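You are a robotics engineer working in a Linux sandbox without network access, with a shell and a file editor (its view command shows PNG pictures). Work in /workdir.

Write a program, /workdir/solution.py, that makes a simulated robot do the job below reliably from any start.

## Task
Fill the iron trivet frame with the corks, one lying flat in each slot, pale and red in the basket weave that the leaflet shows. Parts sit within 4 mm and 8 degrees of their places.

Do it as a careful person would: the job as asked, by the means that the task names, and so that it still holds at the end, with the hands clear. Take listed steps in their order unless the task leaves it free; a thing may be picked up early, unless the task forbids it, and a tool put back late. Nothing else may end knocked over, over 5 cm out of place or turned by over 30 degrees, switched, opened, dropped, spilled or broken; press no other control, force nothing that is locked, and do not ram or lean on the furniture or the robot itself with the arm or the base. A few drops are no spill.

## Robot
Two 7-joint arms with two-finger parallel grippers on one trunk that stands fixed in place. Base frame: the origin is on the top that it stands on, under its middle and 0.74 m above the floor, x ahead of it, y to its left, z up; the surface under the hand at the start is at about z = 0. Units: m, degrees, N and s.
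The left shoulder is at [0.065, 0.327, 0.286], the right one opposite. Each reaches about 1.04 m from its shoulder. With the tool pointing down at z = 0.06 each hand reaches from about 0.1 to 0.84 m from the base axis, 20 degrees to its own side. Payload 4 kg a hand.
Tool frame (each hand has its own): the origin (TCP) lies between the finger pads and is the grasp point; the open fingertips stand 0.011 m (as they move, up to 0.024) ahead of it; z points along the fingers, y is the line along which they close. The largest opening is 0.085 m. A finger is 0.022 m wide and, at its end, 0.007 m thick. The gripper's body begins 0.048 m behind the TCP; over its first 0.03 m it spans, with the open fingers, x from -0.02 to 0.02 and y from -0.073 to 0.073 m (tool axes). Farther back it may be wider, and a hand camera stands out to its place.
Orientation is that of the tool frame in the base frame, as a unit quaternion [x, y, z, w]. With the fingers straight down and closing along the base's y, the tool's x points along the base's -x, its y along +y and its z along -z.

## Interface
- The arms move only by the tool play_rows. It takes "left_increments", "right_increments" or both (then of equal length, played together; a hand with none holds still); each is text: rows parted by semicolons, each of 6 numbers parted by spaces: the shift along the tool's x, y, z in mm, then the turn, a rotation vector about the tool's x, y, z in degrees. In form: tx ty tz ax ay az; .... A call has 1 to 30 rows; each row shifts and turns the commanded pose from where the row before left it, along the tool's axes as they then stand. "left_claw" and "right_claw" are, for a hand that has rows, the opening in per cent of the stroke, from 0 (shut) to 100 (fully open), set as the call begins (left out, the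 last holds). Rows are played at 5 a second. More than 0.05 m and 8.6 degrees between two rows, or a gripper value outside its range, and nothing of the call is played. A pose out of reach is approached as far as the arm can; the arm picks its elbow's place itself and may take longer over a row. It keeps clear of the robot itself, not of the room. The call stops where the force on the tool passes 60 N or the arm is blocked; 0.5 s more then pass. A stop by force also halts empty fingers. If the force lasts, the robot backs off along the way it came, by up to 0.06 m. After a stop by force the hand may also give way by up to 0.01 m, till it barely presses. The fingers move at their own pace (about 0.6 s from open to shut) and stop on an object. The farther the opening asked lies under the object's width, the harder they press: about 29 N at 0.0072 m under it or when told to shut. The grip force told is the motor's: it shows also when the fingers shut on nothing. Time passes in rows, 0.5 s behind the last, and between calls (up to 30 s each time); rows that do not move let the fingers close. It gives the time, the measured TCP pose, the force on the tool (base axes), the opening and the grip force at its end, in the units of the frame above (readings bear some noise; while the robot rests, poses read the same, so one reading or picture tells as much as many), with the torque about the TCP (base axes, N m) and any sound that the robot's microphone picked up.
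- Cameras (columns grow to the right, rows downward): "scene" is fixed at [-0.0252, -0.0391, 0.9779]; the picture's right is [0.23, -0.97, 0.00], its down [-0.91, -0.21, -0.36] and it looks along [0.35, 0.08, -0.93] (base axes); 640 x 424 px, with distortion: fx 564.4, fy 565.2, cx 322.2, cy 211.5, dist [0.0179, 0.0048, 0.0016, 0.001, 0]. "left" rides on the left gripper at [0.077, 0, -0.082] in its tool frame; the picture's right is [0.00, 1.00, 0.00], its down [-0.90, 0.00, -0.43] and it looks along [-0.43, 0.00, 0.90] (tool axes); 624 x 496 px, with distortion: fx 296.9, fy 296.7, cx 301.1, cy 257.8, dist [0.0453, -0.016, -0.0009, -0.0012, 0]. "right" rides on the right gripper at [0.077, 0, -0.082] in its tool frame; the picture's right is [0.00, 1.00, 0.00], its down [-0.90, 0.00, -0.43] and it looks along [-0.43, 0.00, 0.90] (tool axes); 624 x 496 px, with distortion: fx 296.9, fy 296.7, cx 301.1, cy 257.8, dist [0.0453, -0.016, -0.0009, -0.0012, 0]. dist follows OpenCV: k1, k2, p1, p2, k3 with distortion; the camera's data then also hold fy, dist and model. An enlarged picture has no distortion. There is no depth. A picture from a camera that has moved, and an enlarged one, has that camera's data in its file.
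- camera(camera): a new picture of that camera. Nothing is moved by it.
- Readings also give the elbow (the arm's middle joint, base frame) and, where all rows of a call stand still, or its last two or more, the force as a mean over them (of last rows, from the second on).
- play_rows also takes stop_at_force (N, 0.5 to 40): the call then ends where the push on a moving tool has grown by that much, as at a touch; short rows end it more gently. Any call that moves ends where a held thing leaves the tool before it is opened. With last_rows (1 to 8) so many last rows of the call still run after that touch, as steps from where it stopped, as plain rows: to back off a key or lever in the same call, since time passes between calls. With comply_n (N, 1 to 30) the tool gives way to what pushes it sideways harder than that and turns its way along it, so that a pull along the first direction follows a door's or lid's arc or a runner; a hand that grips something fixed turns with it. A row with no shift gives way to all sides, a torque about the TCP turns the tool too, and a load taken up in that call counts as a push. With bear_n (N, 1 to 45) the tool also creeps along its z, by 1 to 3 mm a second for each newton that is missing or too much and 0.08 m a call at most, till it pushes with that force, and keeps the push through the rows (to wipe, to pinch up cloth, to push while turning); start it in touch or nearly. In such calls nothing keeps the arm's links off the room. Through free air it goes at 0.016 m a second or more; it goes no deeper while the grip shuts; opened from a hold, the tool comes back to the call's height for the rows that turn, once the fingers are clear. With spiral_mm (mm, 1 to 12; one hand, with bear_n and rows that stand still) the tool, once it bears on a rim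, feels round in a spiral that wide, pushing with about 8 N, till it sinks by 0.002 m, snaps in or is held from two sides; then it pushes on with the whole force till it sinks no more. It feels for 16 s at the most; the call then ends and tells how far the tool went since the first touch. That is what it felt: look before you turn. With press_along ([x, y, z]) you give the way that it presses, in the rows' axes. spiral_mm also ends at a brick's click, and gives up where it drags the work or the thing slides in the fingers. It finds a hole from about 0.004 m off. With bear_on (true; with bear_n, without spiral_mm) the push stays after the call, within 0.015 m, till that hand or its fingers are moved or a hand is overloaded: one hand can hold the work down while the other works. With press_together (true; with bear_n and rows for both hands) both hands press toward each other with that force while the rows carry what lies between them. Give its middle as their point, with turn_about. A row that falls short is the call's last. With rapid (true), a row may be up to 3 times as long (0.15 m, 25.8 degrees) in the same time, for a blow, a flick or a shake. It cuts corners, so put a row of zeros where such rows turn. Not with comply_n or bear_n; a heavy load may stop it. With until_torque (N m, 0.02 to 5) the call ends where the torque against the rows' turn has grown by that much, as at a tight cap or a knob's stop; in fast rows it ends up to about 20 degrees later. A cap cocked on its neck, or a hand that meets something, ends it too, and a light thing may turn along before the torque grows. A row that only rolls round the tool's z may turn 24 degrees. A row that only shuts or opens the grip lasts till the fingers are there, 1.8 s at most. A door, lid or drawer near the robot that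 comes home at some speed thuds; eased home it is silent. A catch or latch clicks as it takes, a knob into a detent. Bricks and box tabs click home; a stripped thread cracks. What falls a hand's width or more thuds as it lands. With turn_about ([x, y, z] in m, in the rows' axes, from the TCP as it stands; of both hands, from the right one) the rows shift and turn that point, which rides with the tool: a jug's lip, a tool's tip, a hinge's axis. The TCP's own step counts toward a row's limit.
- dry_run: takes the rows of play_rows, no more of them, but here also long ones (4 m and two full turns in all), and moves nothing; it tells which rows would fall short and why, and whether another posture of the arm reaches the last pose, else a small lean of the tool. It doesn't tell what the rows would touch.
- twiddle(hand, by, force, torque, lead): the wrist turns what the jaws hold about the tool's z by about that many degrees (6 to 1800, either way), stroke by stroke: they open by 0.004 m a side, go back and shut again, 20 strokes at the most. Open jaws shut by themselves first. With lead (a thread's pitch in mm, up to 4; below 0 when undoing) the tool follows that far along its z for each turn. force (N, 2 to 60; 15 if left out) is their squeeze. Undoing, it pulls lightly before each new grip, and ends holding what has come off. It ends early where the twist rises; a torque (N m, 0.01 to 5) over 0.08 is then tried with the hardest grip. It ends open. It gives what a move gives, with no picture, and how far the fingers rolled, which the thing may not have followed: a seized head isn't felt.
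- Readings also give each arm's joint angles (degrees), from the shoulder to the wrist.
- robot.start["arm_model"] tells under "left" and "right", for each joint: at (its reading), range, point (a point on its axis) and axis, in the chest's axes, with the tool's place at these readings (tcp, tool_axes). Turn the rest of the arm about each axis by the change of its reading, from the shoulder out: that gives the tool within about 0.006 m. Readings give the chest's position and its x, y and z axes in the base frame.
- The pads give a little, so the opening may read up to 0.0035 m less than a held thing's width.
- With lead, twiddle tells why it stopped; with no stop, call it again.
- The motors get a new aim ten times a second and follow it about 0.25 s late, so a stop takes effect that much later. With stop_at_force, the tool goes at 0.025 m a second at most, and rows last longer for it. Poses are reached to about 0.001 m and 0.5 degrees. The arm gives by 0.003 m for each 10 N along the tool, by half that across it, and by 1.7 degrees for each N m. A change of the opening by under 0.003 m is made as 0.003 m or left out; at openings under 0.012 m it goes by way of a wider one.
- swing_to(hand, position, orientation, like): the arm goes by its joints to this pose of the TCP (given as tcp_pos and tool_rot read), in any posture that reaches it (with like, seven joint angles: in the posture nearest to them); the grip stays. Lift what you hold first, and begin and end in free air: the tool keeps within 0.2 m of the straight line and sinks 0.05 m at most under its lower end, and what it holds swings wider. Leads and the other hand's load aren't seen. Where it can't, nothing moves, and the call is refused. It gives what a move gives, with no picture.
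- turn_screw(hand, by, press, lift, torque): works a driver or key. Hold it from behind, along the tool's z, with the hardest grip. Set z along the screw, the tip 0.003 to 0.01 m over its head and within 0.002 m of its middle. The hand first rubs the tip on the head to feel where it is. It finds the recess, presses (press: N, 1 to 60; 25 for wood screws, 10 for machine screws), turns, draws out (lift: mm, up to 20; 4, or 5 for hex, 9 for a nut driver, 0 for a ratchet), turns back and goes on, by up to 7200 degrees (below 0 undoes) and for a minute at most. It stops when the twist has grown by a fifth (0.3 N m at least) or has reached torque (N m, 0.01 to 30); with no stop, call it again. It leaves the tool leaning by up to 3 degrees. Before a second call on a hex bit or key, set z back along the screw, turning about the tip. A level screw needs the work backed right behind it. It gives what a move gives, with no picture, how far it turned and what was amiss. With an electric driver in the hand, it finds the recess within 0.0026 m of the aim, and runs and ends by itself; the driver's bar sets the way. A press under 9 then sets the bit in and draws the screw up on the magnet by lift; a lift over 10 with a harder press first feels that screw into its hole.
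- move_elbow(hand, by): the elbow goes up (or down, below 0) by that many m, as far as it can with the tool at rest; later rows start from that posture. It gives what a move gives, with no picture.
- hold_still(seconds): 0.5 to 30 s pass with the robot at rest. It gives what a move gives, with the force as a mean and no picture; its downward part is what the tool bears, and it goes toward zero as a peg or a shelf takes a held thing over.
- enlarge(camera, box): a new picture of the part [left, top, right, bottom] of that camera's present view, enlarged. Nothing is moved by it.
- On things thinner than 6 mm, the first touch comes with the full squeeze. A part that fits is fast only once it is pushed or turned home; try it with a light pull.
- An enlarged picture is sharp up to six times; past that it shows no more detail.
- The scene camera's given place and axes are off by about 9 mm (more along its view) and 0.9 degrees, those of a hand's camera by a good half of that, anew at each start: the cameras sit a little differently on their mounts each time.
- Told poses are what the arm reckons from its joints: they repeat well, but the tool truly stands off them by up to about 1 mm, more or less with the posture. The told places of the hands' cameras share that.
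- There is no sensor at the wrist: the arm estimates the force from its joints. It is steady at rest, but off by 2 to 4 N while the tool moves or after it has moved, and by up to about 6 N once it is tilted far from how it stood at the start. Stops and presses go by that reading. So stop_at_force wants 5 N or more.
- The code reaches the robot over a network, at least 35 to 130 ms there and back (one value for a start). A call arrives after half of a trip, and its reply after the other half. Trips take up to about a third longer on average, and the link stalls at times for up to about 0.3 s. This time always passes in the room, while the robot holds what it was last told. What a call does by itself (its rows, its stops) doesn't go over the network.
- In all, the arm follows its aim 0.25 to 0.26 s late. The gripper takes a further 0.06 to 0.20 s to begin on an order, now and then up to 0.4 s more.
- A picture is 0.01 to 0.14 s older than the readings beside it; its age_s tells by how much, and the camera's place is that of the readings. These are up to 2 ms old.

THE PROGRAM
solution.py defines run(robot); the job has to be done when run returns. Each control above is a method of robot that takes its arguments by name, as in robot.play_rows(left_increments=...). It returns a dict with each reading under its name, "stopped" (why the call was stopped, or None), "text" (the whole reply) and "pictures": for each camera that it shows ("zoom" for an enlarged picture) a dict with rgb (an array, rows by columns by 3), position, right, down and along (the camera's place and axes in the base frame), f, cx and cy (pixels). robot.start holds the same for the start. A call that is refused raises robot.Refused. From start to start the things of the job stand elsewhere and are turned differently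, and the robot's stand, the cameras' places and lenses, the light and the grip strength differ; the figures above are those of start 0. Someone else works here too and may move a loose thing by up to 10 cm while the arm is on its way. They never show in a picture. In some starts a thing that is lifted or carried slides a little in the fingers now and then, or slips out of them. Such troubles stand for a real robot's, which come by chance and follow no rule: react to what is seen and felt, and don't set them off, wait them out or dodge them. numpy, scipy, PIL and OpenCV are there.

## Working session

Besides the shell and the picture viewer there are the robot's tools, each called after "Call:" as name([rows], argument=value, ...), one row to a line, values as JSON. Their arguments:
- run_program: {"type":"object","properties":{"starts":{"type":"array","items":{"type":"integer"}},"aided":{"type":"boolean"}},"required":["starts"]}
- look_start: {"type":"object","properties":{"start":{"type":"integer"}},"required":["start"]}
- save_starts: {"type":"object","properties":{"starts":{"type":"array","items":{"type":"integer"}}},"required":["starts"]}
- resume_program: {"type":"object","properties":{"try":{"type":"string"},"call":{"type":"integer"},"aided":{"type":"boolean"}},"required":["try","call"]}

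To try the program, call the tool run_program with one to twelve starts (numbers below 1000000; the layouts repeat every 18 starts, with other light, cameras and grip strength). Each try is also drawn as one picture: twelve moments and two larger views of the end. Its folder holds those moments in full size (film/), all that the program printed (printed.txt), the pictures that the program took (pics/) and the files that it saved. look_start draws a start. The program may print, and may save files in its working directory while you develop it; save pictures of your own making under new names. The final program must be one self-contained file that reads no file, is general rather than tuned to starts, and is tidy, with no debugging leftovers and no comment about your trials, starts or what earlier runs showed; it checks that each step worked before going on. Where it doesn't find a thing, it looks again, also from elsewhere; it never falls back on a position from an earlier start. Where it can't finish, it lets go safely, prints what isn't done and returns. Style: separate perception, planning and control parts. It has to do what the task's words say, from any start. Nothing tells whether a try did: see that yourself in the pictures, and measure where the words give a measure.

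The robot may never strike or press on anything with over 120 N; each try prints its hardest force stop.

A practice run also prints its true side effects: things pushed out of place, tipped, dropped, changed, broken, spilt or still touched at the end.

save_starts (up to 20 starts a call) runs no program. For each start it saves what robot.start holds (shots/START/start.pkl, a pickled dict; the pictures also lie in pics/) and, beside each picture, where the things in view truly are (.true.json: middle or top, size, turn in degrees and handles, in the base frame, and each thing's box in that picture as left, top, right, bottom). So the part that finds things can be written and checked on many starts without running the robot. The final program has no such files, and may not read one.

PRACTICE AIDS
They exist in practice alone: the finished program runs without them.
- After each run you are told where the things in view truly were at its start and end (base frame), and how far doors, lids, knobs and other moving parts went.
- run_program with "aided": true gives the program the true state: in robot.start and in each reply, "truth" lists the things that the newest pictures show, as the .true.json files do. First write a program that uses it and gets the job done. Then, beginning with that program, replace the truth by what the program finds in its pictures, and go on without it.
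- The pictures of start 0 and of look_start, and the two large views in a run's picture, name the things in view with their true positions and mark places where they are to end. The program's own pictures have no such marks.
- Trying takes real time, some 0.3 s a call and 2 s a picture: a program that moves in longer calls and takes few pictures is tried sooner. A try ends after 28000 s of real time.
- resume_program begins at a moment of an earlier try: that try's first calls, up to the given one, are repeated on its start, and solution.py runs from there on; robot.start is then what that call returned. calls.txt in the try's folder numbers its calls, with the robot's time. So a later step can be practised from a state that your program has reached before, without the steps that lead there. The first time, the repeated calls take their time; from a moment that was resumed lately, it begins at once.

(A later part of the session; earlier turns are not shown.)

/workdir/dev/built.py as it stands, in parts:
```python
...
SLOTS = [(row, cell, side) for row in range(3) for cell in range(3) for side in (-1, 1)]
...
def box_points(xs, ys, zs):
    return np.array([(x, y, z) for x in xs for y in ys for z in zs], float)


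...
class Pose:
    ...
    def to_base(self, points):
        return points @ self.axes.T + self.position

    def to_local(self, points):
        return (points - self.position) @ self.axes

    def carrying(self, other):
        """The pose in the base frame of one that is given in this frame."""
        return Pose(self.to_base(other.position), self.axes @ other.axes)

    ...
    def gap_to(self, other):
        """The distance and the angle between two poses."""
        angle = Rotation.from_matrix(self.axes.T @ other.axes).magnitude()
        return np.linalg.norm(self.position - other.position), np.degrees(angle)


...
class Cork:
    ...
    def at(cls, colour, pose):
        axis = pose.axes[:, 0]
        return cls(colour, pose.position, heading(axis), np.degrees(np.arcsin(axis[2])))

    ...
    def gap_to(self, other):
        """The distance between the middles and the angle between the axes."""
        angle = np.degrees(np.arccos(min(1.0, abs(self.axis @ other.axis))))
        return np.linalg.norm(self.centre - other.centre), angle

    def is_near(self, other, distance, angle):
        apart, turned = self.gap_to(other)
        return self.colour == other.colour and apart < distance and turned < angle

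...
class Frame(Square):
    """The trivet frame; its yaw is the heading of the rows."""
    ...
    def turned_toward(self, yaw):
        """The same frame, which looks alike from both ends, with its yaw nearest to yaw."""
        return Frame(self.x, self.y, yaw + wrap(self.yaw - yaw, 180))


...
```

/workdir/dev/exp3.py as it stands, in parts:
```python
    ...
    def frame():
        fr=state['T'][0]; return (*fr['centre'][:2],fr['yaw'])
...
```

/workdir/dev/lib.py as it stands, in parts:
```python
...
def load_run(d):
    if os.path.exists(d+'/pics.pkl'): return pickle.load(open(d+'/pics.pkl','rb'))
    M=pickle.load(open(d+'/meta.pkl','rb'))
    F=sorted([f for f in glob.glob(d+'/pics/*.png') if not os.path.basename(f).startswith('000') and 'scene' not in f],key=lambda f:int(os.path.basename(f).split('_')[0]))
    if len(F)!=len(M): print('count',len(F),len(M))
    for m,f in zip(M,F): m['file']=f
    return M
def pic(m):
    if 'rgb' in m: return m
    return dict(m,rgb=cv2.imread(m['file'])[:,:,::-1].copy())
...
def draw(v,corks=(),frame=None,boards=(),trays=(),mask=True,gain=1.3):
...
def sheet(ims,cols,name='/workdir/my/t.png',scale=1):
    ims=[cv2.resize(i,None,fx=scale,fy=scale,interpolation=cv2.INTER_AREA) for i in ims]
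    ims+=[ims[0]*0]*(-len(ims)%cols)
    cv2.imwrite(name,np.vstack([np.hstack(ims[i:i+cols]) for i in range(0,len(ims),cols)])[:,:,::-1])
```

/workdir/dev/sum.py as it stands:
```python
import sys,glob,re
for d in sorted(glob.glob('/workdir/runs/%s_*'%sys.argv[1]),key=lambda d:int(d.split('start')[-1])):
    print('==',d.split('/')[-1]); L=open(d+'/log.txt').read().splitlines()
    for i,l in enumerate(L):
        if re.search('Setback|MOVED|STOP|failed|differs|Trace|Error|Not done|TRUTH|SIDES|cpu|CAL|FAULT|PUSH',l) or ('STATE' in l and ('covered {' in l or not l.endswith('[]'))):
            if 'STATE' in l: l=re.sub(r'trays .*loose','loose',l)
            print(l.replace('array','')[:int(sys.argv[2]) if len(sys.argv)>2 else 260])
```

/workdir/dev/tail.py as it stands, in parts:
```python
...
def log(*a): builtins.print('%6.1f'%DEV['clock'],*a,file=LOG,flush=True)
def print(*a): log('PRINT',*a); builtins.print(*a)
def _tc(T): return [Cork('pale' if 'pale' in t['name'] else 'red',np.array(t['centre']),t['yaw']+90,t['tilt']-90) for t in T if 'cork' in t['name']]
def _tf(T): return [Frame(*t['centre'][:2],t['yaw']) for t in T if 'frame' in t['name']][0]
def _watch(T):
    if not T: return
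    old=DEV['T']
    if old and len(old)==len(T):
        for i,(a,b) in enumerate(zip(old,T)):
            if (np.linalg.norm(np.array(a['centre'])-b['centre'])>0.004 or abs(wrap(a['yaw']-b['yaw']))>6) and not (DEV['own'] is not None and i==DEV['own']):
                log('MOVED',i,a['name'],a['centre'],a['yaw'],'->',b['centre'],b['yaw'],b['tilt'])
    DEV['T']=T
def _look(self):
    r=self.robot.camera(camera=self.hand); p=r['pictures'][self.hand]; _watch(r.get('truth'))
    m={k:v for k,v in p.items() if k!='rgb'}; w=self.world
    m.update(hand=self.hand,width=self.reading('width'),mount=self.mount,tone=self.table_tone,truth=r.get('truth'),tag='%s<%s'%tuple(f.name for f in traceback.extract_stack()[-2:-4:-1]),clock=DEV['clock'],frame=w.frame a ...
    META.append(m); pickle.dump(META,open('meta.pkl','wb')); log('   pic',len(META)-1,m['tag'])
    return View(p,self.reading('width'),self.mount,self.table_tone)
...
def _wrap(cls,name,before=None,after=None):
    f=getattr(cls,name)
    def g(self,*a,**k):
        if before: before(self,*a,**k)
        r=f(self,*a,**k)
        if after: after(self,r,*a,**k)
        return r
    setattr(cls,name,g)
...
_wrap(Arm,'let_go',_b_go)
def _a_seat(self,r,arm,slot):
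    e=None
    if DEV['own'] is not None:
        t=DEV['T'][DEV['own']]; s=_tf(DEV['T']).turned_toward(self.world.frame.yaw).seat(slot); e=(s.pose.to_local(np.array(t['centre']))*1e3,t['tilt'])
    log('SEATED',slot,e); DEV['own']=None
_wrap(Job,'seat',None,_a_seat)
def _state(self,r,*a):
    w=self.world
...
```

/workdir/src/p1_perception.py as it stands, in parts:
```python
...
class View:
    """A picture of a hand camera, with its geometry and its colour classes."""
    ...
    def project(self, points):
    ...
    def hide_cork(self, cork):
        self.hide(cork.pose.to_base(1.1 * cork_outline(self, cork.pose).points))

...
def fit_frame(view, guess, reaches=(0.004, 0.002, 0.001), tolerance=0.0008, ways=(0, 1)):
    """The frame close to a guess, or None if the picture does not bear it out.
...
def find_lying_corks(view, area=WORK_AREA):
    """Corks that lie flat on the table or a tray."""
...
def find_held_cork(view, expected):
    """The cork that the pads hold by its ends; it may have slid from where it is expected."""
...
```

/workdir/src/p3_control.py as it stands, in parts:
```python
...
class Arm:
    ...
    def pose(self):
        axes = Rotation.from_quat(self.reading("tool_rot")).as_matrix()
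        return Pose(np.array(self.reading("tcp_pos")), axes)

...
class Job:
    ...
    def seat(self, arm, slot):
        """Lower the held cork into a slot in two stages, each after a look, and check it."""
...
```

```bash
cd /workdir; python3 dev/sum.py 009; for s in 0 1 4 6; do echo "-- $s"; grep -B7 -A1 Setback runs/009_start$s/log.txt | cut -c1-220; done; grep -c "pic " runs/009*/log.txt; for s in 0 1 2 4 5 6; do grep letgo runs/009_start$s/log.txt | sed 's/.*inhand//' | awk '{printf "%s ", $0=gensub(/.* ([0-9.]+) *\] z.*/,"\\1",1)}'; echo; done
```

```text
== 009_start0
  39.0 CAL (([ -3.9,  -8.6, -10. ]), [-0.36, 0.13, -0.14], ([283.2,  46.6,  90.5]))
 368.1 CAL (([-3.5,  0.1,  4.9]), [0.59, -0.3, -0.04], ([282.9,  46.1,  90.2]))
 455.2 PRINT Setback: no clear way for the right arm.
 551.2 cpu 21.871444852000003 pics 88
 551.2 PRINT TRUTH worst mm/deg [1.4 1. ] n 15 clock 551.2
== 009_start1
  24.0 STATE frame [417.1   8.6  -8.8] filled 0 covered set() loose Counter({'pale': 9, 'red': 8}) [('pale', ([228., 528.,  11.]), 0, 0, 0.71)]
  42.0 CAL (([ 0.1, -1.7,  5.3]), [0.64, 0.16, -0.41], ([409.2,   9.6,  -8.4]))
 404.7 CAL (([ -2.9,   3.4, -12.8]), [0.28, -0.16, 0.43], ([409.9,   8.5,  -8.5]))
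 438.6 PRINT Setback: the cork is not where it was seen.
 530.0 cpu 22.059699694 pics 89
 530.0 PRINT TRUTH worst mm/deg [1.9 1. ] n 15 clock 530.0
== 009_start2
  39.1 CAL (([-4.8, -2. , -2.9]), [0.1, -0.27, -0.2], ([388.2,   5. , -10. ]))
  44.0 MOVED 6 pale cork [0.373, -0.21, 0.016] 104.0 -> [0.26, 0.378, 0.016] 68.0 90
  44.0 MOVED 7 wine-dyed cork [0.26, 0.378, 0.016] 68.0 -> [0.294, 0.213, 0.016] -10.0 90
  44.0 MOVED 8 wine-dyed cork [0.294, 0.213, 0.016] -10.0 -> [0.312, 0.287, 0.016] -27.0 90
  44.0 MOVED 9 pale cork [0.312, 0.287, 0.016] -27.0 -> [0.372, -0.362, 0.016] 0.0 90
  44.0 MOVED 10 pale cork [0.372, -0.362, 0.016] 0.0 -> [0.3, -0.361, 0.016] 88.0 90
  44.0 MOVED 11 wine-dyed cork [0.3, -0.361, 0.016] 88.0 -> [0.444, -0.363, 0.016] 93.0 90
  44.0 MOVED 12 wine-dyed cork [0.444, -0.363, 0.016] 93.0 -> [0.373, -0.286, 0.016] 0.0 90
  44.0 MOVED 13 pale cork [0.373, -0.286, 0.016] 0.0 -> [0.4, 0.345, 0.016] -21.0 90
  44.0 MOVED 14 pale cork [0.4, 0.345, 0.016] -21.0 -> [0.301, -0.285, 0.016] -15.0 90
  44.0 MOVED 15 wine-dyed cork [0.301, -0.285, 0.016] -15.0 -> [0.382, 0.271, 0.016] -8.0 90
  54.9 MOVED 6 wine-dyed cork [0.26, 0.378, 0.016] 68.0 -> [0.373, -0.21, 0.016] 104.0 90
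  54.9 MOVED 7 wine-dyed cork [0.294, 0.213, 0.016] -10.0 -> [0.26, 0.378, 0.016] 68.0 90
  54.9 MOVED 9 pale cork [0.372, -0.362, 0.016] 0.0 -> [0.326, -0.049, 0.056] -100.0 90
  54.9 MOVED 10 wine-dyed cork [0.3, -0.361, 0.016] 88.0 -> [0.372, -0.362, 0.016] 0.0 90
  54.9 MOVED 11 wine-dyed cork [0.444, -0.363, 0.016] 93.0 -> [0.3, -0.361, 0.016] 88.0 90
  54.9 MOVED 12 pale cork [0.373, -0.286, 0.016] 0.0 -> [0.444, -0.363, 0.016] 93.0 90
  54.9 MOVED 13 pale cork [0.4, 0.345, 0.016] -21.0 -> [0.373, -0.286, 0.016] 0.0 90
  54.9 MOVED 14 wine-dyed cork [0.301, -0.285, 0.016] -15.0 -> [0.4, 0.344, 0.016] -21.0 90
  54.9 MOVED 15 wine-dyed cork [0.382, 0.271, 0.016] -8.0 -> [0.301, -0.285, 0.016] -15.0 90
  57.0 MOVED 9 pale cork [0.326, -0.049, 0.056] -100.0 -> [0.325, -0.049, 0.035] -100.0 90
  61.3 MOVED 9 pale cork [0.325, -0.049, 0.035] -100.0 -> [0.325, -0.05, 0.02] -100.0 90
  84.5 MOVED 6 pale cork [0.33, -0.025, 0.02] 80.0 -> [0.26, 0.378, 0.016] 68.0 90
  84.5 MOVED 7 wine-dyed cork [0.26, 0.378, 0.016] 68.0 -> [0.294, 0.213, 0.016] -10.0 90
  84.5 MOVED 8 wine-dyed cork [0.294, 0.213, 0.016] -10.0 -> [0.325, -0.05, 0.02] -100.0 90
  84.5 MOVED 9 pale cork [0.325, -0.05, 0.02] -100.0 -> [0.371, -0.362, 0.016] 0.0 90
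  84.5 MOVED 10 pale cork [0.371, -0.362, 0.016] 0.0 -> [0.299, -0.361, 0.016] 88.0 90
  84.5 MOVED 11 wine-dyed cork [0.299, -0.361, 0.016] 88.0 -> [0.443, -0.363, 0.016] 93.0 90
  84.5 MOVED 12 wine-dyed cork [0.443, -0.363, 0.016] 93.0 -> [0.372, -0.286, 0.016] 0.0 90
  84.5 MOVED 13 pale cork [0.372, -0.286, 0.016] 0.0 -> [0.4, 0.344, 0.016] -21.0 90
  84.5 MOVED 14 pale cork [0.4, 0.344, 0.016] -21.0 -> [0.3, -0.285, 0.016] -15.0 90
  84.5 MOVED 15 wine-dyed cork [0.3, -0.285, 0.016] -15.0 -> [0.382, 0.271, 0.016] -8.0 90
  95.4 MOVED 6 wine-dyed cork [0.26, 0.378, 0.016] 68.0 -> [0.33, -0.025, 0.02] 80.0 90
  95.4 MOVED 7 wine-dyed cork [0.294, 0.213, 0.016] -10.0 -> [0.26, 0.378, 0.016] 68.0 90
  95.4 MOVED 8 pale cork [0.325, -0.05, 0.02] -100.0 -> [0.294, 0.213, 0.016] -10.0 90
  95.4 MOVED 9 pale cork [0.371, -0.362, 0.016] 0.0 -> [0.325, -0.05, 0.02] -100.0 90
  95.4 MOVED 10 wine-dyed cork [0.299, -0.361, 0.016] 88.0 -> [0.371, -0.362, 0.016] 0.0 90
  95.4 MOVED 11 wine-dyed cork [0.443, -0.363, 0.016] 93.0 -> [0.299, -0.361, 0.016] 88.0 90
  95.4 MOVED 12 pale cork [0.372, -0.286, 0.016] 0.0 -> [0.443, -0.363, 0.016] 93.0 90
  95.4 MOVED 13 pale cork [0.4, 0.344, 0.016] -21.0 -> [0.372, -0.286, 0.016] 0.0 90
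  95.4 MOVED 14 wine-dyed cork [0.3, -0.285, 0.016] -15.0 -> [0.4, 0.344, 0.016] -21.0 90
  95.4 MOVED 15 wine-dyed cork [0.382, 0.271, 0.016] -8.0 -> [0.3, -0.285, 0.016] -15.0 90
 149.2 MOVED 6 pale cork [0.33, -0.025, 0.02] 80.0 -> [0.26, 0.378, 0.016] 68.0 90
 149.2 MOVED 7 wine-dyed cork [0.26, 0.378, 0.016] 68.0 -> [0.294, 0.213, 0.016] -10.0 90
 149.2 MOVED 8 wine-dyed cork [0.294, 0.213, 0.016] -10.0 -> [0.325, -0.05, 0.02] -100.0 90
 149.2 MOVED 9 pale cork [0.325, -0.05, 0.02] -100.0 -> [0.371, -0.362, 0.016] 0.0 90
 149.2 MOVED 10 pale cork [0.371, -0.362, 0.016] 0.0 -> [0.299, -0.361, 0.016] 88.0 90
 149.2 MOVED 11 wine-dyed cork [0.299, -0.361, 0.016] 88.0 -> [0.443, -0.363, 0.016] 93.0 90
 149.2 MOVED 12 wine-dyed cork [0.443, -0.363, 0.016] 93.0 -> [0.372, -0.286, 0.016] 0.0 90
 149.2 MOVED 13 pale cork [0.372, -0.286, 0.016] 0.0 -> [0.4, 0.344, 0.016] -21.0 90
 149.2 MOVED 14 pale cork [0.4, 0.344, 0.016] -21.0 -> [0.3, -0.285, 0.016] -15.0 90
 149.2 MOVED 15 wine-dyed cork [0.3, -0.285, 0.016] -15.0 -> [0.382, 0.27, 0.016] -8.0 90
 159.9 MOVED 6 wine-dyed cork [0.26, 0.378, 0.016] 68.0 -> [0.33, -0.025, 0.02] 80.0 90
 159.9 MOVED 7 wine-dyed cork [0.294, 0.213, 0.016] -10.0 -> [0.26, 0.378, 0.016] 68.0 90
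 159.9 MOVED 8 pale cork [0.325, -0.05, 0.02] -100.0 -> [0.294, 0.213, 0.016] -10.0 90
 159.9 MOVED 10 wine-dyed cork [0.299, -0.361, 0.016] 88.0 -> [0.432, -0.042, 0.056] 81.0 90
 159.9 MOVED 11 wine-dyed cork [0.443, -0.363, 0.016] 93.0 -> [0.299, -0.361, 0.016] 88.0 90
 159.9 MOVED 12 pale cork [0.372, -0.286, 0.016] 0.0 -> [0.443, -0.363, 0.016] 93.0 90
 159.9 MOVED 13 pale cork [0.4, 0.344, 0.016] -21.0 -> [0.372, -0.286, 0.016] 0.0 90
 159.9 MOVED 14 wine-dyed cork [0.3, -0.285, 0.016] -15.0 -> [0.4, 0.344, 0.016] -21.0 90
 159.9 MOVED 15 wine-dyed cork [0.382, 0.27, 0.016] -8.0 -> [0.3, -0.285, 0.016] -15.0 90
 161.8 MOVED 10 pale cork [0.432, -0.042, 0.056] 81.0 -> [0.432, -0.043, 0.037] 82.0 90
 165.6 MOVED 10 pale cork [0.432, -0.043, 0.037] 82.0 -> [0.433, -0.042, 0.02] 80.0 90
 171.3 MOVED 6 pale cork [0.33, -0.025, 0.02] 80.0 -> [0.26, 0.378, 0.016] 68.0 90
 171.3 MOVED 7 wine-dyed cork [0.26, 0.378, 0.016] 68.0 -> [0.294, 0.213, 0.016] -10.0 90
 171.3 MOVED 8 wine-dyed cork [0.294, 0.213, 0.016] -10.0 -> [0.325, -0.05, 0.02] -100.0 90
 171.3 MOVED 9 pale cork [0.325, -0.05, 0.02] -100.0 -> [0.433, -0.042, 0.02] 80.0 90
 171.3 MOVED 10 pale cork [0.433, -0.042, 0.02] 80.0 -> [0.299, -0.361, 0.016] 88.0 90
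 171.3 MOVED 11 wine-dyed cork [0.299, -0.361, 0.016] 88.0 -> [0.443, -0.363, 0.016] 93.0 90
 171.3 MOVED 12 wine-dyed cork [0.443, -0.363, 0.016] 93.0 -> [0.372, -0.286, 0.016] 0.0 90
 171.3 MOVED 13 pale cork [0.372, -0.286, 0.016] 0.0 -> [0.4, 0.344, 0.016] -21.0 90
 171.3 MOVED 14 pale cork [0.4, 0.344, 0.016] -21.0 -> [0.3, -0.285, 0.016] -15.0 90
 171.3 MOVED 15 wine-dyed cork [0.3, -0.285, 0.016] -15.0 -> [0.382, 0.27, 0.016] -8.0 90
 182.1 MOVED 6 wine-dyed cork [0.26, 0.378, 0.016] 68.0 -> [0.33, -0.025, 0.02] 80.0 90
 182.1 MOVED 7 wine-dyed cork [0.294, 0.213, 0.016] -10.0 -> [0.26, 0.378, 0.016] 68.0 90
 182.1 MOVED 8 pale cork [0.325, -0.05, 0.02] -100.0 -> [0.294, 0.213, 0.016] -10.0 90
 182.1 MOVED 9 pale cork [0.433, -0.042, 0.02] 80.0 -> [0.325, -0.05, 0.02] -100.0 90
 182.1 MOVED 10 wine-dyed cork [0.299, -0.361, 0.016] 88.0 -> [0.433, -0.042, 0.02] 80.0 90
 182.1 MOVED 12 pale cork [0.372, -0.286, 0.016] 0.0 -> [0.324, 0.016, 0.056] 171.0 90
 182.1 MOVED 13 pale cork [0.4, 0.344, 0.016] -21.0 -> [0.372, -0.286, 0.016] 0.0 90
 182.1 MOVED 14 wine-dyed cork [0.3, -0.285, 0.016] -15.0 -> [0.4, 0.344, 0.016] -21.0 90
 182.1 MOVED 15 wine-dyed cork [0.382, 0.27, 0.016] -8.0 -> [0.3, -0.285, 0.016] -15.0 90
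 184.0 MOVED 12 wine-dyed cork [0.324, 0.016, 0.056] 171.0 -> [0.323, 0.016, 0.04] 171.0 90
 187.8 MOVED 12 wine-dyed cork [0.323, 0.016, 0.04] 171.0 -> [0.324, 0.016, 0.02] 170.0 90
 192.8 MOVED 6 pale cork [0.33, -0.025, 0.02] 80.0 -> [0.26, 0.378, 0.016] 68.0 90
 192.8 MOVED 7 wine-dyed cork [0.26, 0.378, 0.016] 68.0 -> [0.294, 0.213, 0.016] -10.0 90
 192.8 MOVED 8 wine-dyed cork [0.294, 0.213, 0.016] -10.0 -> [0.325, -0.05, 0.02] -100.0 90
 192.8 MOVED 9 pale cork [0.325, -0.05, 0.02] -100.0 -> [0.433, -0.042, 0.02] 80.0 90
 192.8 MOVED 10 pale cork [0.433, -0.042, 0.02] 80.0 -> [0.299, -0.361, 0.016] 88.0 90
 192.8 MOVED 11 wine-dyed cork [0.299, -0.361, 0.016] 88.0 -> [0.324, 0.016, 0.02] 170.0 90
 192.8 MOVED 12 wine-dyed cork [0.324, 0.016, 0.02] 170.0 -> [0.372, -0.286, 0.016] 0.0 90
 192.8 MOVED 13 pale cork [0.372, -0.286, 0.016] 0.0 -> [0.4, 0.344, 0.016] -21.0 90
 192.8 MOVED 14 pale cork [0.4, 0.344, 0.016] -21.0 -> [0.3, -0.285, 0.016] -15.0 90
 192.8 MOVED 15 wine-dyed cork [0.3, -0.285, 0.016] -15.0 -> [0.382, 0.27, 0.016] -8.0 90
 203.9 MOVED 6 wine-dyed cork [0.26, 0.378, 0.016] 68.0 -> [0.33, -0.025, 0.02] 80.0 90
 203.9 MOVED 7 wine-dyed cork [0.294, 0.213, 0.016] -10.0 -> [0.26, 0.378, 0.016] 68.0 90
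 203.9 MOVED 8 pale cork [0.325, -0.05, 0.02] -100.0 -> [0.294, 0.213, 0.016] -10.0 90
 203.9 MOVED 9 pale cork [0.433, -0.042, 0.02] 80.0 -> [0.325, -0.05, 0.02] -100.0 90
 203.9 MOVED 10 wine-dyed cork [0.299, -0.361, 0.016] 88.0 -> [0.433, -0.042, 0.02] 80.0 90
 203.9 MOVED 11 wine-dyed cork [0.324, 0.016, 0.02] 170.0 -> [0.299, -0.361, 0.016] 88.0 90
 203.9 MOVED 12 pale cork [0.372, -0.286, 0.016] 0.0 -> [0.324, 0.016, 0.02] 170.0 90
 203.9 MOVED 13 pale cork [0.4, 0.344, 0.016] -21.0 -> [0.372, -0.286, 0.016] 0.0 90
 203.9 MOVED 14 wine-dyed cork [0.3, -0.285, 0.016] -15.0 -> [0.4, 0.344, 0.016] -21.0 90
 239.4 MOVED 6 pale cork [0.33, -0.025, 0.02] 80.0 -> [0.26, 0.378, 0.016] 68.0 90
 239.4 MOVED 7 wine-dyed cork [0.26, 0.378, 0.016] 68.0 -> [0.294, 0.213, 0.016] -10.0 90
 239.4 MOVED 8 wine-dyed cork [0.294, 0.213, 0.016] -10.0 -> [0.325, -0.05, 0.02] -100.0 90
 239.4 MOVED 9 pale cork [0.325, -0.05, 0.02] -100.0 -> [0.433, -0.042, 0.02] 80.0 90
 239.4 MOVED 10 pale cork [0.433, -0.042, 0.02] 80.0 -> [0.299, -0.361, 0.016] 88.0 90
 239.4 MOVED 11 wine-dyed cork [0.299, -0.361, 0.016] 88.0 -> [0.324, 0.016, 0.02] 170.0 90
 239.4 MOVED 12 wine-dyed cork [0.324, 0.016, 0.02] 170.0 -> [0.372, -0.286, 0.016] 0.0 90
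 239.4 MOVED 13 pale cork [0.372, -0.286, 0.016] 0.0 -> [0.4, 0.344, 0.016] -21.0 90
 239.4 MOVED 14 pale cork [0.4, 0.344, 0.016] -21.0 -> [0.3, -0.285, 0.016] -15.0 90
 239.4 MOVED 15 wine-dyed cork [0.3, -0.285, 0.016] -15.0 -> [0.349, 0.012, 0.02] -10.0 90
 250.2 MOVED 6 wine-dyed cork [0.26, 0.378, 0.016] 68.0 -> [0.33, -0.025, 0.02] 80.0 90
 250.2 MOVED 7 wine-dyed cork [0.294, 0.213, 0.016] -10.0 -> [0.26, 0.378, 0.016] 68.0 90
 250.2 MOVED 8 pale cork [0.325, -0.05, 0.02] -100.0 -> [0.294, 0.213, 0.016] -10.0 90
 250.2 MOVED 9 pale cork [0.433, -0.042, 0.02] 80.0 -> [0.325, -0.05, 0.02] -100.0 90
 250.2 MOVED 10 wine-dyed cork [0.299, -0.361, 0.016] 88.0 -> [0.433, -0.042, 0.02] 80.0 90
 250.2 MOVED 11 wine-dyed cork [0.324, 0.016, 0.02] 170.0 -> [0.299, -0.361, 0.016] 88.0 90
 250.2 MOVED 12 pale cork [0.372, -0.286, 0.016] 0.0 -> [0.324, 0.016, 0.02] 170.0 90
 250.2 MOVED 13 pale cork [0.4, 0.344, 0.016] -21.0 -> [0.372, -0.286, 0.016] 0.0 90
 250.2 MOVED 14 wine-dyed cork [0.3, -0.285, 0.016] -15.0 -> [0.4, 0.344, 0.016] -21.0 90
 250.2 MOVED 15 wine-dyed cork [0.349, 0.012, 0.02] -10.0 -> [0.3, -0.285, 0.016] -15.0 90
 260.6 MOVED 6 pale cork [0.33, -0.025, 0.02] 80.0 -> [0.26, 0.378, 0.016] 68.0 90
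 260.6 MOVED 7 wine-dyed cork [0.26, 0.378, 0.016] 68.0 -> [0.294, 0.213, 0.016] -10.0 90
 260.6 MOVED 8 wine-dyed cork [0.294, 0.213, 0.016] -10.0 -> [0.325, -0.05, 0.02] -100.0 90
 260.6 MOVED 9 pale cork [0.325, -0.05, 0.02] -100.0 -> [0.433, -0.042, 0.02] 80.0 90
 260.6 MOVED 10 pale cork [0.433, -0.042, 0.02] 80.0 -> [0.299, -0.361, 0.016] 88.0 90
 260.6 MOVED 11 wine-dyed cork [0.299, -0.361, 0.016] 88.0 -> [0.324, 0.016, 0.02] 170.0 90
 260.6 MOVED 12 wine-dyed cork [0.324, 0.016, 0.02] 170.0 -> [0.372, -0.286, 0.016] 0.0 90
 260.6 MOVED 13 pale cork [0.372, -0.286, 0.016] 0.0 -> [0.4, 0.344, 0.016] -21.0 90
 260.6 MOVED 14 pale cork [0.4, 0.344, 0.016] -21.0 -> [0.3, -0.285, 0.016] -15.0 90
 260.6 MOVED 15 wine-dyed cork [0.3, -0.285, 0.016] -15.0 -> [0.349, 0.012, 0.02] -10.0 90
 271.3 MOVED 7 wine-dyed cork [0.294, 0.213, 0.016] -10.0 -> [0.426, -0.004, 0.056] -9.0 90
 271.3 MOVED 8 pale cork [0.325, -0.05, 0.02] -100.0 -> [0.294, 0.213, 0.016] -10.0 90
 271.3 MOVED 9 pale cork [0.433, -0.042, 0.02] 80.0 -> [0.325, -0.05, 0.02] -100.0 90
 271.3 MOVED 10 wine-dyed cork [0.299, -0.361, 0.016] 88.0 -> [0.433, -0.042, 0.02] 80.0 90
 271.3 MOVED 11 wine-dyed cork [0.324, 0.016, 0.02] 170.0 -> [0.299, -0.361, 0.016] 88.0 90
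 271.3 MOVED 12 pale cork [0.372, -0.286, 0.016] 0.0 -> [0.324, 0.016, 0.02] 170.0 90
 271.3 MOVED 13 pale cork [0.4, 0.344, 0.016] -21.0 -> [0.372, -0.286, 0.016] 0.0 90
 271.3 MOVED 14 wine-dyed cork [0.3, -0.285, 0.016] -15.0 -> [0.4, 0.344, 0.016] -21.0 90
 271.3 MOVED 15 wine-dyed cork [0.349, 0.012, 0.02] -10.0 -> [0.3, -0.285, 0.016] -15.0 90
 273.1 MOVED 7 wine-dyed cork [0.426, -0.004, 0.056] -9.0 -> [0.425, -0.003, 0.04] -9.0 90
 276.9 MOVED 7 wine-dyed cork [0.425, -0.003, 0.04] -9.0 -> [0.426, -0.002, 0.02] -10.0 90
 281.1 MOVED 6 pale cork [0.33, -0.025, 0.02] 80.0 -> [0.426, -0.002, 0.02] -10.0 90
 281.1 MOVED 7 wine-dyed cork [0.426, -0.002, 0.02] -10.0 -> [0.294, 0.213, 0.016] -10.0 90
 281.1 MOVED 8 wine-dyed cork [0.294, 0.213, 0.016] -10.0 -> [0.325, -0.05, 0.02] -100.0 90
 281.1 MOVED 9 pale cork [0.325, -0.05, 0.02] -100.0 -> [0.433, -0.042, 0.02] 80.0 90
 281.1 MOVED 10 pale cork [0.433, -0.042, 0.02] 80.0 -> [0.299, -0.361, 0.016] 88.0 90
 281.1 MOVED 11 wine-dyed cork [0.299, -0.361, 0.016] 88.0 -> [0.324, 0.016, 0.02] 170.0 90
 281.1 MOVED 12 wine-dyed cork [0.324, 0.016, 0.02] 170.0 -> [0.372, -0.286, 0.016] 0.0 90
 281.1 MOVED 13 pale cork [0.372, -0.286, 0.016] 0.0 -> [0.4, 0.344, 0.016] -21.0 90
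 281.1 MOVED 14 pale cork [0.4, 0.344, 0.016] -21.0 -> [0.3, -0.285, 0.016] -15.0 90
 281.1 MOVED 15 wine-dyed cork [0.3, -0.285, 0.016] -15.0 -> [0.349, 0.012, 0.02] -10.0 90
 291.8 MOVED 6 wine-dyed cork [0.426, -0.002, 0.02] -10.0 -> [0.33, -0.025, 0.02] 80.0 90
 291.8 MOVED 7 wine-dyed cork [0.294, 0.213, 0.016] -10.0 -> [0.426, -0.002, 0.02] -10.0 90
 291.8 MOVED 8 pale cork [0.325, -0.05, 0.02] -100.0 -> [0.294, 0.213, 0.016] -10.0 90
 291.8 MOVED 9 pale cork [0.433, -0.042, 0.02] 80.0 -> [0.325, -0.05, 0.02] -100.0 90
 291.8 MOVED 10 wine-dyed cork [0.299, -0.361, 0.016] 88.0 -> [0.433, -0.042, 0.02] 80.0 90
 291.8 MOVED 11 wine-dyed cork [0.324, 0.016, 0.02] 170.0 -> [0.299, -0.361, 0.016] 88.0 90
 291.8 MOVED 12 pale cork [0.372, -0.286, 0.016] 0.0 -> [0.324, 0.016, 0.02] 170.0 90
 291.8 MOVED 13 pale cork [0.4, 0.344, 0.016] -21.0 -> [0.372, -0.286, 0.016] 0.0 90
 291.8 MOVED 15 wine-dyed cork [0.349, 0.012, 0.02] -10.0 -> [0.452, -0.006, 0.056] -27.0 90
 293.7 MOVED 15 wine-dyed cork [0.452, -0.006, 0.056] -27.0 -> [0.451, -0.007, 0.039] -26.0 90
 297.5 MOVED 15 wine-dyed cork [0.451, -0.007, 0.039] -26.0 -> [0.452, -0.006, 0.02] -10.0 90
 301.8 MOVED 6 pale cork [0.33, -0.025, 0.02] 80.0 -> [0.426, -0.002, 0.02] -10.0 90
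 301.8 MOVED 7 wine-dyed cork [0.426, -0.002, 0.02] -10.0 -> [0.294, 0.213, 0.016] -10.0 90
 301.8 MOVED 8 wine-dyed cork [0.294, 0.213, 0.016] -10.0 -> [0.325, -0.05, 0.02] -100.0 90
 301.8 MOVED 9 pale cork [0.325, -0.05, 0.02] -100.0 -> [0.433, -0.042, 0.02] 80.0 90
 301.8 MOVED 10 pale cork [0.433, -0.042, 0.02] 80.0 -> [0.299, -0.361, 0.016] 88.0 90
 301.8 MOVED 11 wine-dyed cork [0.299, -0.361, 0.016] 88.0 -> [0.324, 0.016, 0.02] 170.0 90
 301.8 MOVED 12 wine-dyed cork [0.324, 0.016, 0.02] 170.0 -> [0.372, -0.286, 0.016] 0.0 90
 301.8 MOVED 13 pale cork [0.372, -0.286, 0.016] 0.0 -> [0.4, 0.344, 0.016] -21.0 90
 301.8 MOVED 14 pale cork [0.4, 0.344, 0.016] -21.0 -> [0.452, -0.006, 0.02] -10.0 90
 301.8 MOVED 15 wine-dyed cork [0.452, -0.006, 0.02] -10.0 -> [0.349, 0.012, 0.02] -10.0 90
 312.6 MOVED 6 wine-dyed cork [0.426, -0.002, 0.02] -10.0 -> [0.33, -0.025, 0.02] 80.0 90
 312.6 MOVED 7 wine-dyed cork [0.294, 0.213, 0.016] -10.0 -> [0.426, -0.002, 0.02] -10.0 90
 312.6 MOVED 8 pale cork [0.325, -0.05, 0.02] -100.0 -> [0.294, 0.213, 0.016] -10.0 90
 312.6 MOVED 9 pale cork [0.433, -0.042, 0.02] 80.0 -> [0.325, -0.05, 0.02] -100.0 90
 312.6 MOVED 10 wine-dyed cork [0.299, -0.361, 0.016] 88.0 -> [0.433, -0.042, 0.02] 80.0 90
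 312.6 MOVED 11 wine-dyed cork [0.324, 0.016, 0.02] 170.0 -> [0.299, -0.361, 0.016] 88.0 90
 312.6 MOVED 13 pale cork [0.4, 0.344, 0.016] -21.0 -> [0.343, 0.054, 0.056] 78.0 90
 312.6 MOVED 14 wine-dyed cork [0.452, -0.006, 0.02] -10.0 -> [0.4, 0.344, 0.016] -21.0 90
 312.6 MOVED 15 wine-dyed cork [0.349, 0.012, 0.02] -10.0 -> [0.452, -0.006, 0.02] -10.0 90
 314.6 MOVED 13 pale cork [0.343, 0.054, 0.056] 78.0 -> [0.343, 0.051, 0.033] 78.0 90
 318.4 MOVED 13 pale cork [0.343, 0.051, 0.033] 78.0 -> [0.344, 0.051, 0.02] 80.0 90
 323.2 MOVED 6 pale cork [0.33, -0.025, 0.02] 80.0 -> [0.426, -0.002, 0.02] -10.0 90
 323.2 MOVED 7 wine-dyed cork [0.426, -0.002, 0.02] -10.0 -> [0.294, 0.213, 0.016] -10.0 90
 323.2 MOVED 8 wine-dyed cork [0.294, 0.213, 0.016] -10.0 -> [0.325, -0.05, 0.02] -100.0 90
 323.2 MOVED 9 pale cork [0.325, -0.05, 0.02] -100.0 -> [0.433, -0.042, 0.02] 80.0 90
 323.2 MOVED 10 pale cork [0.433, -0.042, 0.02] 80.0 -> [0.299, -0.361, 0.016] 88.0 90
 323.2 MOVED 11 wine-dyed cork [0.299, -0.361, 0.016] 88.0 -> [0.324, 0.016, 0.02] 170.0 90
 323.2 MOVED 12 wine-dyed cork [0.324, 0.016, 0.02] 170.0 -> [0.344, 0.051, 0.02] 80.0 90
 323.2 MOVED 13 pale cork [0.344, 0.051, 0.02] 80.0 -> [0.4, 0.344, 0.016] -21.0 90
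 323.2 MOVED 14 pale cork [0.4, 0.344, 0.016] -21.0 -> [0.452, -0.006, 0.02] -10.0 90
 323.2 MOVED 15 wine-dyed cork [0.452, -0.006, 0.02] -10.0 -> [0.349, 0.011, 0.02] -10.0 90
 334.0 MOVED 6 wine-dyed cork [0.426, -0.002, 0.02] -10.0 -> [0.33, -0.025, 0.02] 80.0 90
 334.0 MOVED 7 wine-dyed cork [0.294, 0.213, 0.016] -10.0 -> [0.426, -0.002, 0.02] -10.0 90
 334.0 MOVED 8 pale cork [0.325, -0.05, 0.02] -100.0 -> [0.294, 0.213, 0.016] -10.0 90
 334.0 MOVED 9 pale cork [0.433, -0.042, 0.02] 80.0 -> [0.325, -0.05, 0.02] -100.0 90
 334.0 MOVED 10 wine-dyed cork [0.299, -0.361, 0.016] 88.0 -> [0.433, -0.042, 0.02] 80.0 90
 334.0 MOVED 11 wine-dyed cork [0.324, 0.016, 0.02] 170.0 -> [0.299, -0.361, 0.016] 88.0 90
 334.0 MOVED 12 pale cork [0.344, 0.051, 0.02] 80.0 -> [0.324, 0.016, 0.02] 170.0 90
 334.0 MOVED 13 pale cork [0.4, 0.344, 0.016] -21.0 -> [0.344, 0.051, 0.02] 80.0 90
 334.0 MOVED 14 wine-dyed cork [0.452, -0.006, 0.02] -10.0 -> [0.4, 0.344, 0.016] -21.0 90
 334.0 MOVED 15 wine-dyed cork [0.349, 0.011, 0.02] -10.0 -> [0.452, -0.006, 0.02] -10.0 90
 366.6 MOVED 6 pale cork [0.33, -0.025, 0.02] 80.0 -> [0.426, -0.002, 0.02] -10.0 90
 366.6 MOVED 7 wine-dyed cork [0.426, -0.002, 0.02] -10.0 -> [0.385, 0.058, 0.02] -10.0 90
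 366.6 MOVED 8 wine-dyed cork [0.385, 0.058, 0.02] -10.0 -> [0.325, -0.05, 0.02] -100.0 90
 366.6 MOVED 9 pale cork [0.325, -0.05, 0.02] -100.0 -> [0.433, -0.042, 0.02] 80.0 90
 366.6 MOVED 10 pale cork [0.433, -0.042, 0.02] 80.0 -> [0.299, -0.361, 0.016] 88.0 90
 366.6 MOVED 11 wine-dyed cork [0.299, -0.361, 0.016] 88.0 -> [0.324, 0.016, 0.02] 170.0 90
 366.6 MOVED 12 wine-dyed cork [0.324, 0.016, 0.02] 170.0 -> [0.344, 0.051, 0.02] 80.0 90
 366.6 MOVED 13 pale cork [0.344, 0.051, 0.02] 80.0 -> [0.4, 0.344, 0.016] -21.0 90
 366.6 MOVED 14 pale cork [0.4, 0.344, 0.016] -21.0 -> [0.452, -0.006, 0.02] -10.0 90
 366.6 MOVED 15 wine-dyed cork [0.452, -0.006, 0.02] -10.0 -> [0.349, 0.011, 0.02] -10.0 90
 377.3 MOVED 6 wine-dyed cork [0.426, -0.002, 0.02] -10.0 -> [0.33, -0.025, 0.02] 80.0 90
 377.3 MOVED 7 wine-dyed cork [0.385, 0.058, 0.02] -10.0 -> [0.426, -0.002, 0.02] -10.0 90
 377.3 MOVED 8 pale cork [0.325, -0.05, 0.02] -100.0 -> [0.385, 0.058, 0.02] -10.0 90
 377.3 MOVED 9 pale cork [0.433, -0.042, 0.02] 80.0 -> [0.325, -0.05, 0.02] -100.0 90
 377.3 MOVED 11 wine-dyed cork [0.324, 0.016, 0.02] 170.0 -> [0.409, 0.054, 0.056] 170.0 90
 377.3 MOVED 12 pale cork [0.344, 0.051, 0.02] 80.0 -> [0.324, 0.016, 0.02] 170.0 90
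 377.3 MOVED 13 pale cork [0.4, 0.344, 0.016] -21.0 -> [0.344, 0.051, 0.02] 80.0 90
 377.3 MOVED 14 wine-dyed cork [0.452, -0.006, 0.02] -10.0 -> [0.4, 0.344, 0.016] -21.0 90
 377.3 MOVED 15 wine-dyed cork [0.349, 0.011, 0.02] -10.0 -> [0.452, -0.006, 0.02] -10.0 90
 379.1 MOVED 11 wine-dyed cork [0.409, 0.054, 0.056] 170.0 -> [0.409, 0.054, 0.039] 170.0 90
 382.9 MOVED 11 wine-dyed cork [0.409, 0.054, 0.039] 170.0 -> [0.409, 0.054, 0.02] 170.0 90
 418.7 CAL (([ 4.5,  1.1, -2.2]), [-0.23, 0.11, -0.03], ([387.7,   4.8,  -9.9]))
 512.2 cpu 13.793764075999999 pics 88
 512.2 PRINT TRUTH worst mm/deg [1.5 1. ] n 15 clock 512.2
== 009_start4
  39.8 CAL (([ 2.7, -2.7, -5.2]), [-0.29, -0.08, 0.18], ([225. ,  60.3,  99.7]))
 360.2   swing failed pos [185. 374. 180.] yaw -101 lean 45 [ 54.8  45.9 -42.7  93.6  93.6  25.6 -77.4] [  90.3   25.9   24.2  113.9  -15.1   43.  -137. ] refused: it found no way there; nothing moved
 361.9   swing failed pos [185. 374. 100.] yaw -101 lean 45 [  57.2   53.5  -38.4   96.1  117.9   25.8 -100.1] [  93.2   17.3   27.   107.6   -9.2   57.1 -142.1] refused: it found no way there; nothing moved
 361.9 PRINT Setback: refused: it found no way there; nothing moved.
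 428.1 CAL (([ 0.6,  3.5, -8.1]), [0.15, -0.06, 0.38], ([224.9,  59.7,  99.5]))
 528.4 cpu 19.223138434 pics 88
 528.4 PRINT TRUTH worst mm/deg [1.5 1. ] n 15 clock 528.4
== 009_start5
  40.8 CAL (([-5.2, -0.8,  1.4]), [-0.21, -0.29, 0.18], ([404. ,   1.4,  88.6]))
 468.6 cpu 12.128891207999999 pics 81
 468.6 PRINT TRUTH worst mm/deg [2.1 1. ] n 15 clock 468.6
== 009_start6
  40.7 CAL (([-4.8, -1.3, -2. ]), [0.22, -0.27, -0.02], ([323.8,   5.3,  -4.4]))
 393.1 PRINT Setback: the slot is not free.
 535.1 cpu 24.370193516 pics 94
 535.1 PRINT TRUTH worst mm/deg [2.4 2. ] n 15 clock 535.1
-- 0
 444.3    pic 75 measure_load<seat
 446.2    pic 76 measure_load<seat
 447.6   letgo pos [243.  98.  53.] yaw -180 lean -0 inhand [-0.  -0.1 19. ] z 34.1 w 0.046 F [0.0, -2.9, 1.2]
 449.9    pic 77 seat<g
 449.9 SEATED (2, 2, -1) (array([ 0., -0.,  0.]), 90)
 449.9 PARK left
 455.2  target right pale [189. 289.  16.] -3 0 sup 1.00 cost 4.4
 455.2 PRINT Setback: no clear way for the right arm.
 455.2 INSPECT_FRAME ()
-- 1
 426.7    pic 71 measure_load<seat
 428.6    pic 72 measure_load<seat
 430.2   letgo pos [430.  58.  53.] yaw -9 lean -0 inhand [-0.6  0.3 19.9] z 33.1 w 0.0459 F [0.2, -1.9, 1.2]
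 432.6    pic 73 seat<g
 432.6 SEATED (2, 1, 1) (array([0.7, 0.1, 0. ]), 90)
 432.6  target left pale [228. 528.  11.] 0 0 sup 0.71 cost 3.7
 438.6    pic 74 look_again<pick
 438.6 PRINT Setback: the cork is not where it was seen.
 439.8 INSPECT_FRAME ()
-- 4
 356.5    pic 64 measure_load<seat
 357.9   letgo pos [176.  40.  53.] yaw 100 lean -0 inhand [-0.3 -0.5 19. ] z 34.1 w 0.0459 F [1.8, -0.8, 0.9]
 360.2    pic 65 seat<g
 360.2 SEATED (2, 1, -1) (array([-0.9,  0.3,  0. ]), 90)
 360.2  target right red [187. 388.  16.] 169 0 sup 1.00 cost 3.0
 360.2   swing failed pos [185. 374. 180.] yaw -101 lean 45 [ 54.8  45.9 -42.7  93.6  93.6  25.6 -77.4] [  90.3   25.9   24.2  113.9  -15.1   43.  -137. ] refused: it found no way there; nothing moved
 361.9   swing failed pos [185. 374. 100.] yaw -101 lean 45 [  57.2   53.5  -38.4   96.1  117.9   25.8 -100.1] [  93.2   17.3   27.   107.6   -9.2   57.1 -142.1] refused: it found no way there; nothing moved
 361.9 PRINT Setback: refused: it found no way there; nothing moved.
 361.9 INSPECT_FRAME ()
-- 6
 371.5    pic 68 seat<g
 371.5 SEATED (2, 1, -1) (array([ 0.2, -0.3,  0. ]), 90)
 371.5  target right red [ 198. -337.   16.] -7 0 sup 1.00 cost 3.6
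 380.9    pic 69 look_again<pick
 380.9 PICK right red [ 198. -336.   16.] ends pos [ 200. -322.   30.] yaw 83 lean 45 off [-0.  0. 20.] cost 4.1 sup 0.96 err [ 0.4  0.8 -0. ]
 391.3    pic 70 measure_load<seat
 393.1    pic 71 measure_load<seat
 393.1 PRINT Setback: the slot is not free.
 396.6    pic 72 measure_load<carry_to_tray
runs/009_start0/log.txt:88
runs/009_start1/log.txt:89
runs/009_start2/log.txt:88
runs/009_start4/log.txt:88
runs/009_start5/log.txt:81
runs/009_start6/log.txt:94
19.1 19.6 19. 19.2 19. 19.4 19. 19.2 19.3 19.4 19.6 18.5 19.4 20.1 19.3 18.9 19. 26.3 
19.2 20.2 18.4 19.2 19.8 19.8 19.3 21.2 19.9 21.8 18.7 21.4 19.9 24.6 19.6 19.9 21.4 19.7 
20.2 19.7 18.9 18.6 20.9 21.2 18.9 17.7 18.6 20.1 18.6 19.9 19.2 20.1 20.2 19.9 18.8 19.1 
19.9 19.9 18.2 17.6 20.1 19.6 18.6 18. 19.3 20.2 18.9 19.7 19.9 20.3 19. 19.6 19.4 18.9 
19.5 19. 19. 19.2 19.9 19.1 19.2 19.1 18.9 19.6 20.6 19.3 19.9 19.5 19.7 19. 19.7 23.9 
20.2 19.2 20.5 19. 19.3 19.6 19.2 20. 18.6 20. 21.2 20.3 18.8 19.4 19.4 20.9 18.7 19.1 24.9 
```

```bash
cd /workdir; python3 - <<'E'
s=open('dev/tail.py').read()
a=s.index('def _watch(T):'); b=s.index('def _look(self):')
s=s[:a]+'''def _watch(T,tcp):
    if not T: return
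    DEV['T']=T; K=DEV.setdefault('K',[]); f=_tf(T); first=len(META)<3
    for t in T:
        c=np.array(t['centre'])
        if any(n==t['name'] and np.linalg.norm(c-k)<0.004 for n,k in K): continue
        if 'cork' in t['name']:
            if np.linalg.norm(c-tcp)<0.035: continue
            if any(_tc([t])[0].is_near(f.seat(s),0.004,6) for s in SLOTS): continue
        K.append((t['name'],c))
        known=any(np.linalg.norm(c-k.centre)<0.02 for k in DEV['job'].world.loose)
        if not first and not ('cork' in t['name'] and known): log('MOVED',t['name'],t['centre'],t['yaw'],t['tilt'])
'''+s[b:]
s=s.replace("_watch(r.get('truth'))","_watch(r.get('truth'),self.pose.position)")
a=s.index('def _a_seat'); b=s.index("_wrap(Job,'seat'")
s=s[:a]+'''def _a_seat(self,r,arm,slot):
    e=None
    if DEV['T']:
        s=_tf(DEV['T']).turned_toward(self.world.frame.yaw).seat(slot); c=min(_tc(DEV['T']),key=lambda c:c.gap_to(s)[0])
        if c.gap_to(s)[0]<0.015: e=(s.pose.to_local(c.centre)*1e3,c.tilt)
    log('SEATED',slot,e)
'''+s[b:]
open('dev/tail.py','w').write(s)
s=open('dev/sum.py').read()
s=s.replace("    for i,l in enumerate(L):","    n=0\n    for i,l in enumerate(L):").replace("            print(l.replace","            n+=1\n            if n<=(int(sys.argv[3]) if len(sys.argv)>3 else 14) or 'TRUTH' in l: print(l.replace").replace("|cpu|CAL|","|")
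open('dev/sum.py','w').write(s)
E
cd dev; cat > t24.py <<'E'
from lib import *
M=load_run('/workdir/runs/009_start6'); ims=[]
for k in (70,71):
    m=M[k]; v=View(pic(m),m['width'],m['mount'],m['tone']); f=Frame(*m['frame'])
    ld=Cork.at(m['load'][0],v.tool.carrying(Pose(m['load'][1],m['load'][2]))); c=find_held_cork(v,ld); print(v.tool.to_local(ld.centre)*1e3,c and (v.tool.to_local(c.centre)*1e3,c.support))
    v.hide_cork(c or ld); f=fit_frame(v,f,ways=()); s=f.seat((2,1,1))
    im=draw(v,[c or ld],f); 
    for u in v.project(s.pose.to_base(box_points(np.linspace(-0.017, 0.017, 9), (-0.003, 0, 0.003), [0.0]))): cv2.circle(im,tuple(u.round().astype(int)),1,(255,255,0),-1)
    ims.append(im)
M=load_run('/workdir/runs/009_start1')
for m in (M[0],M[74]):
    v=View(pic(m),m['width'],m['mount'],m['tone']); ims.append(draw(v,find_lying_corks(v)))
sheet(ims,2)
E
python3 t24.py
```

```text
[-0.  0. 20.] (array([-0.11, -0.12, 18.89]), np.float64(0.9038461538461539))
[-0.11 -0.12 18.89] (array([-2.58,  0.03, 15.82]), np.float64(0.8653846153846154))
```

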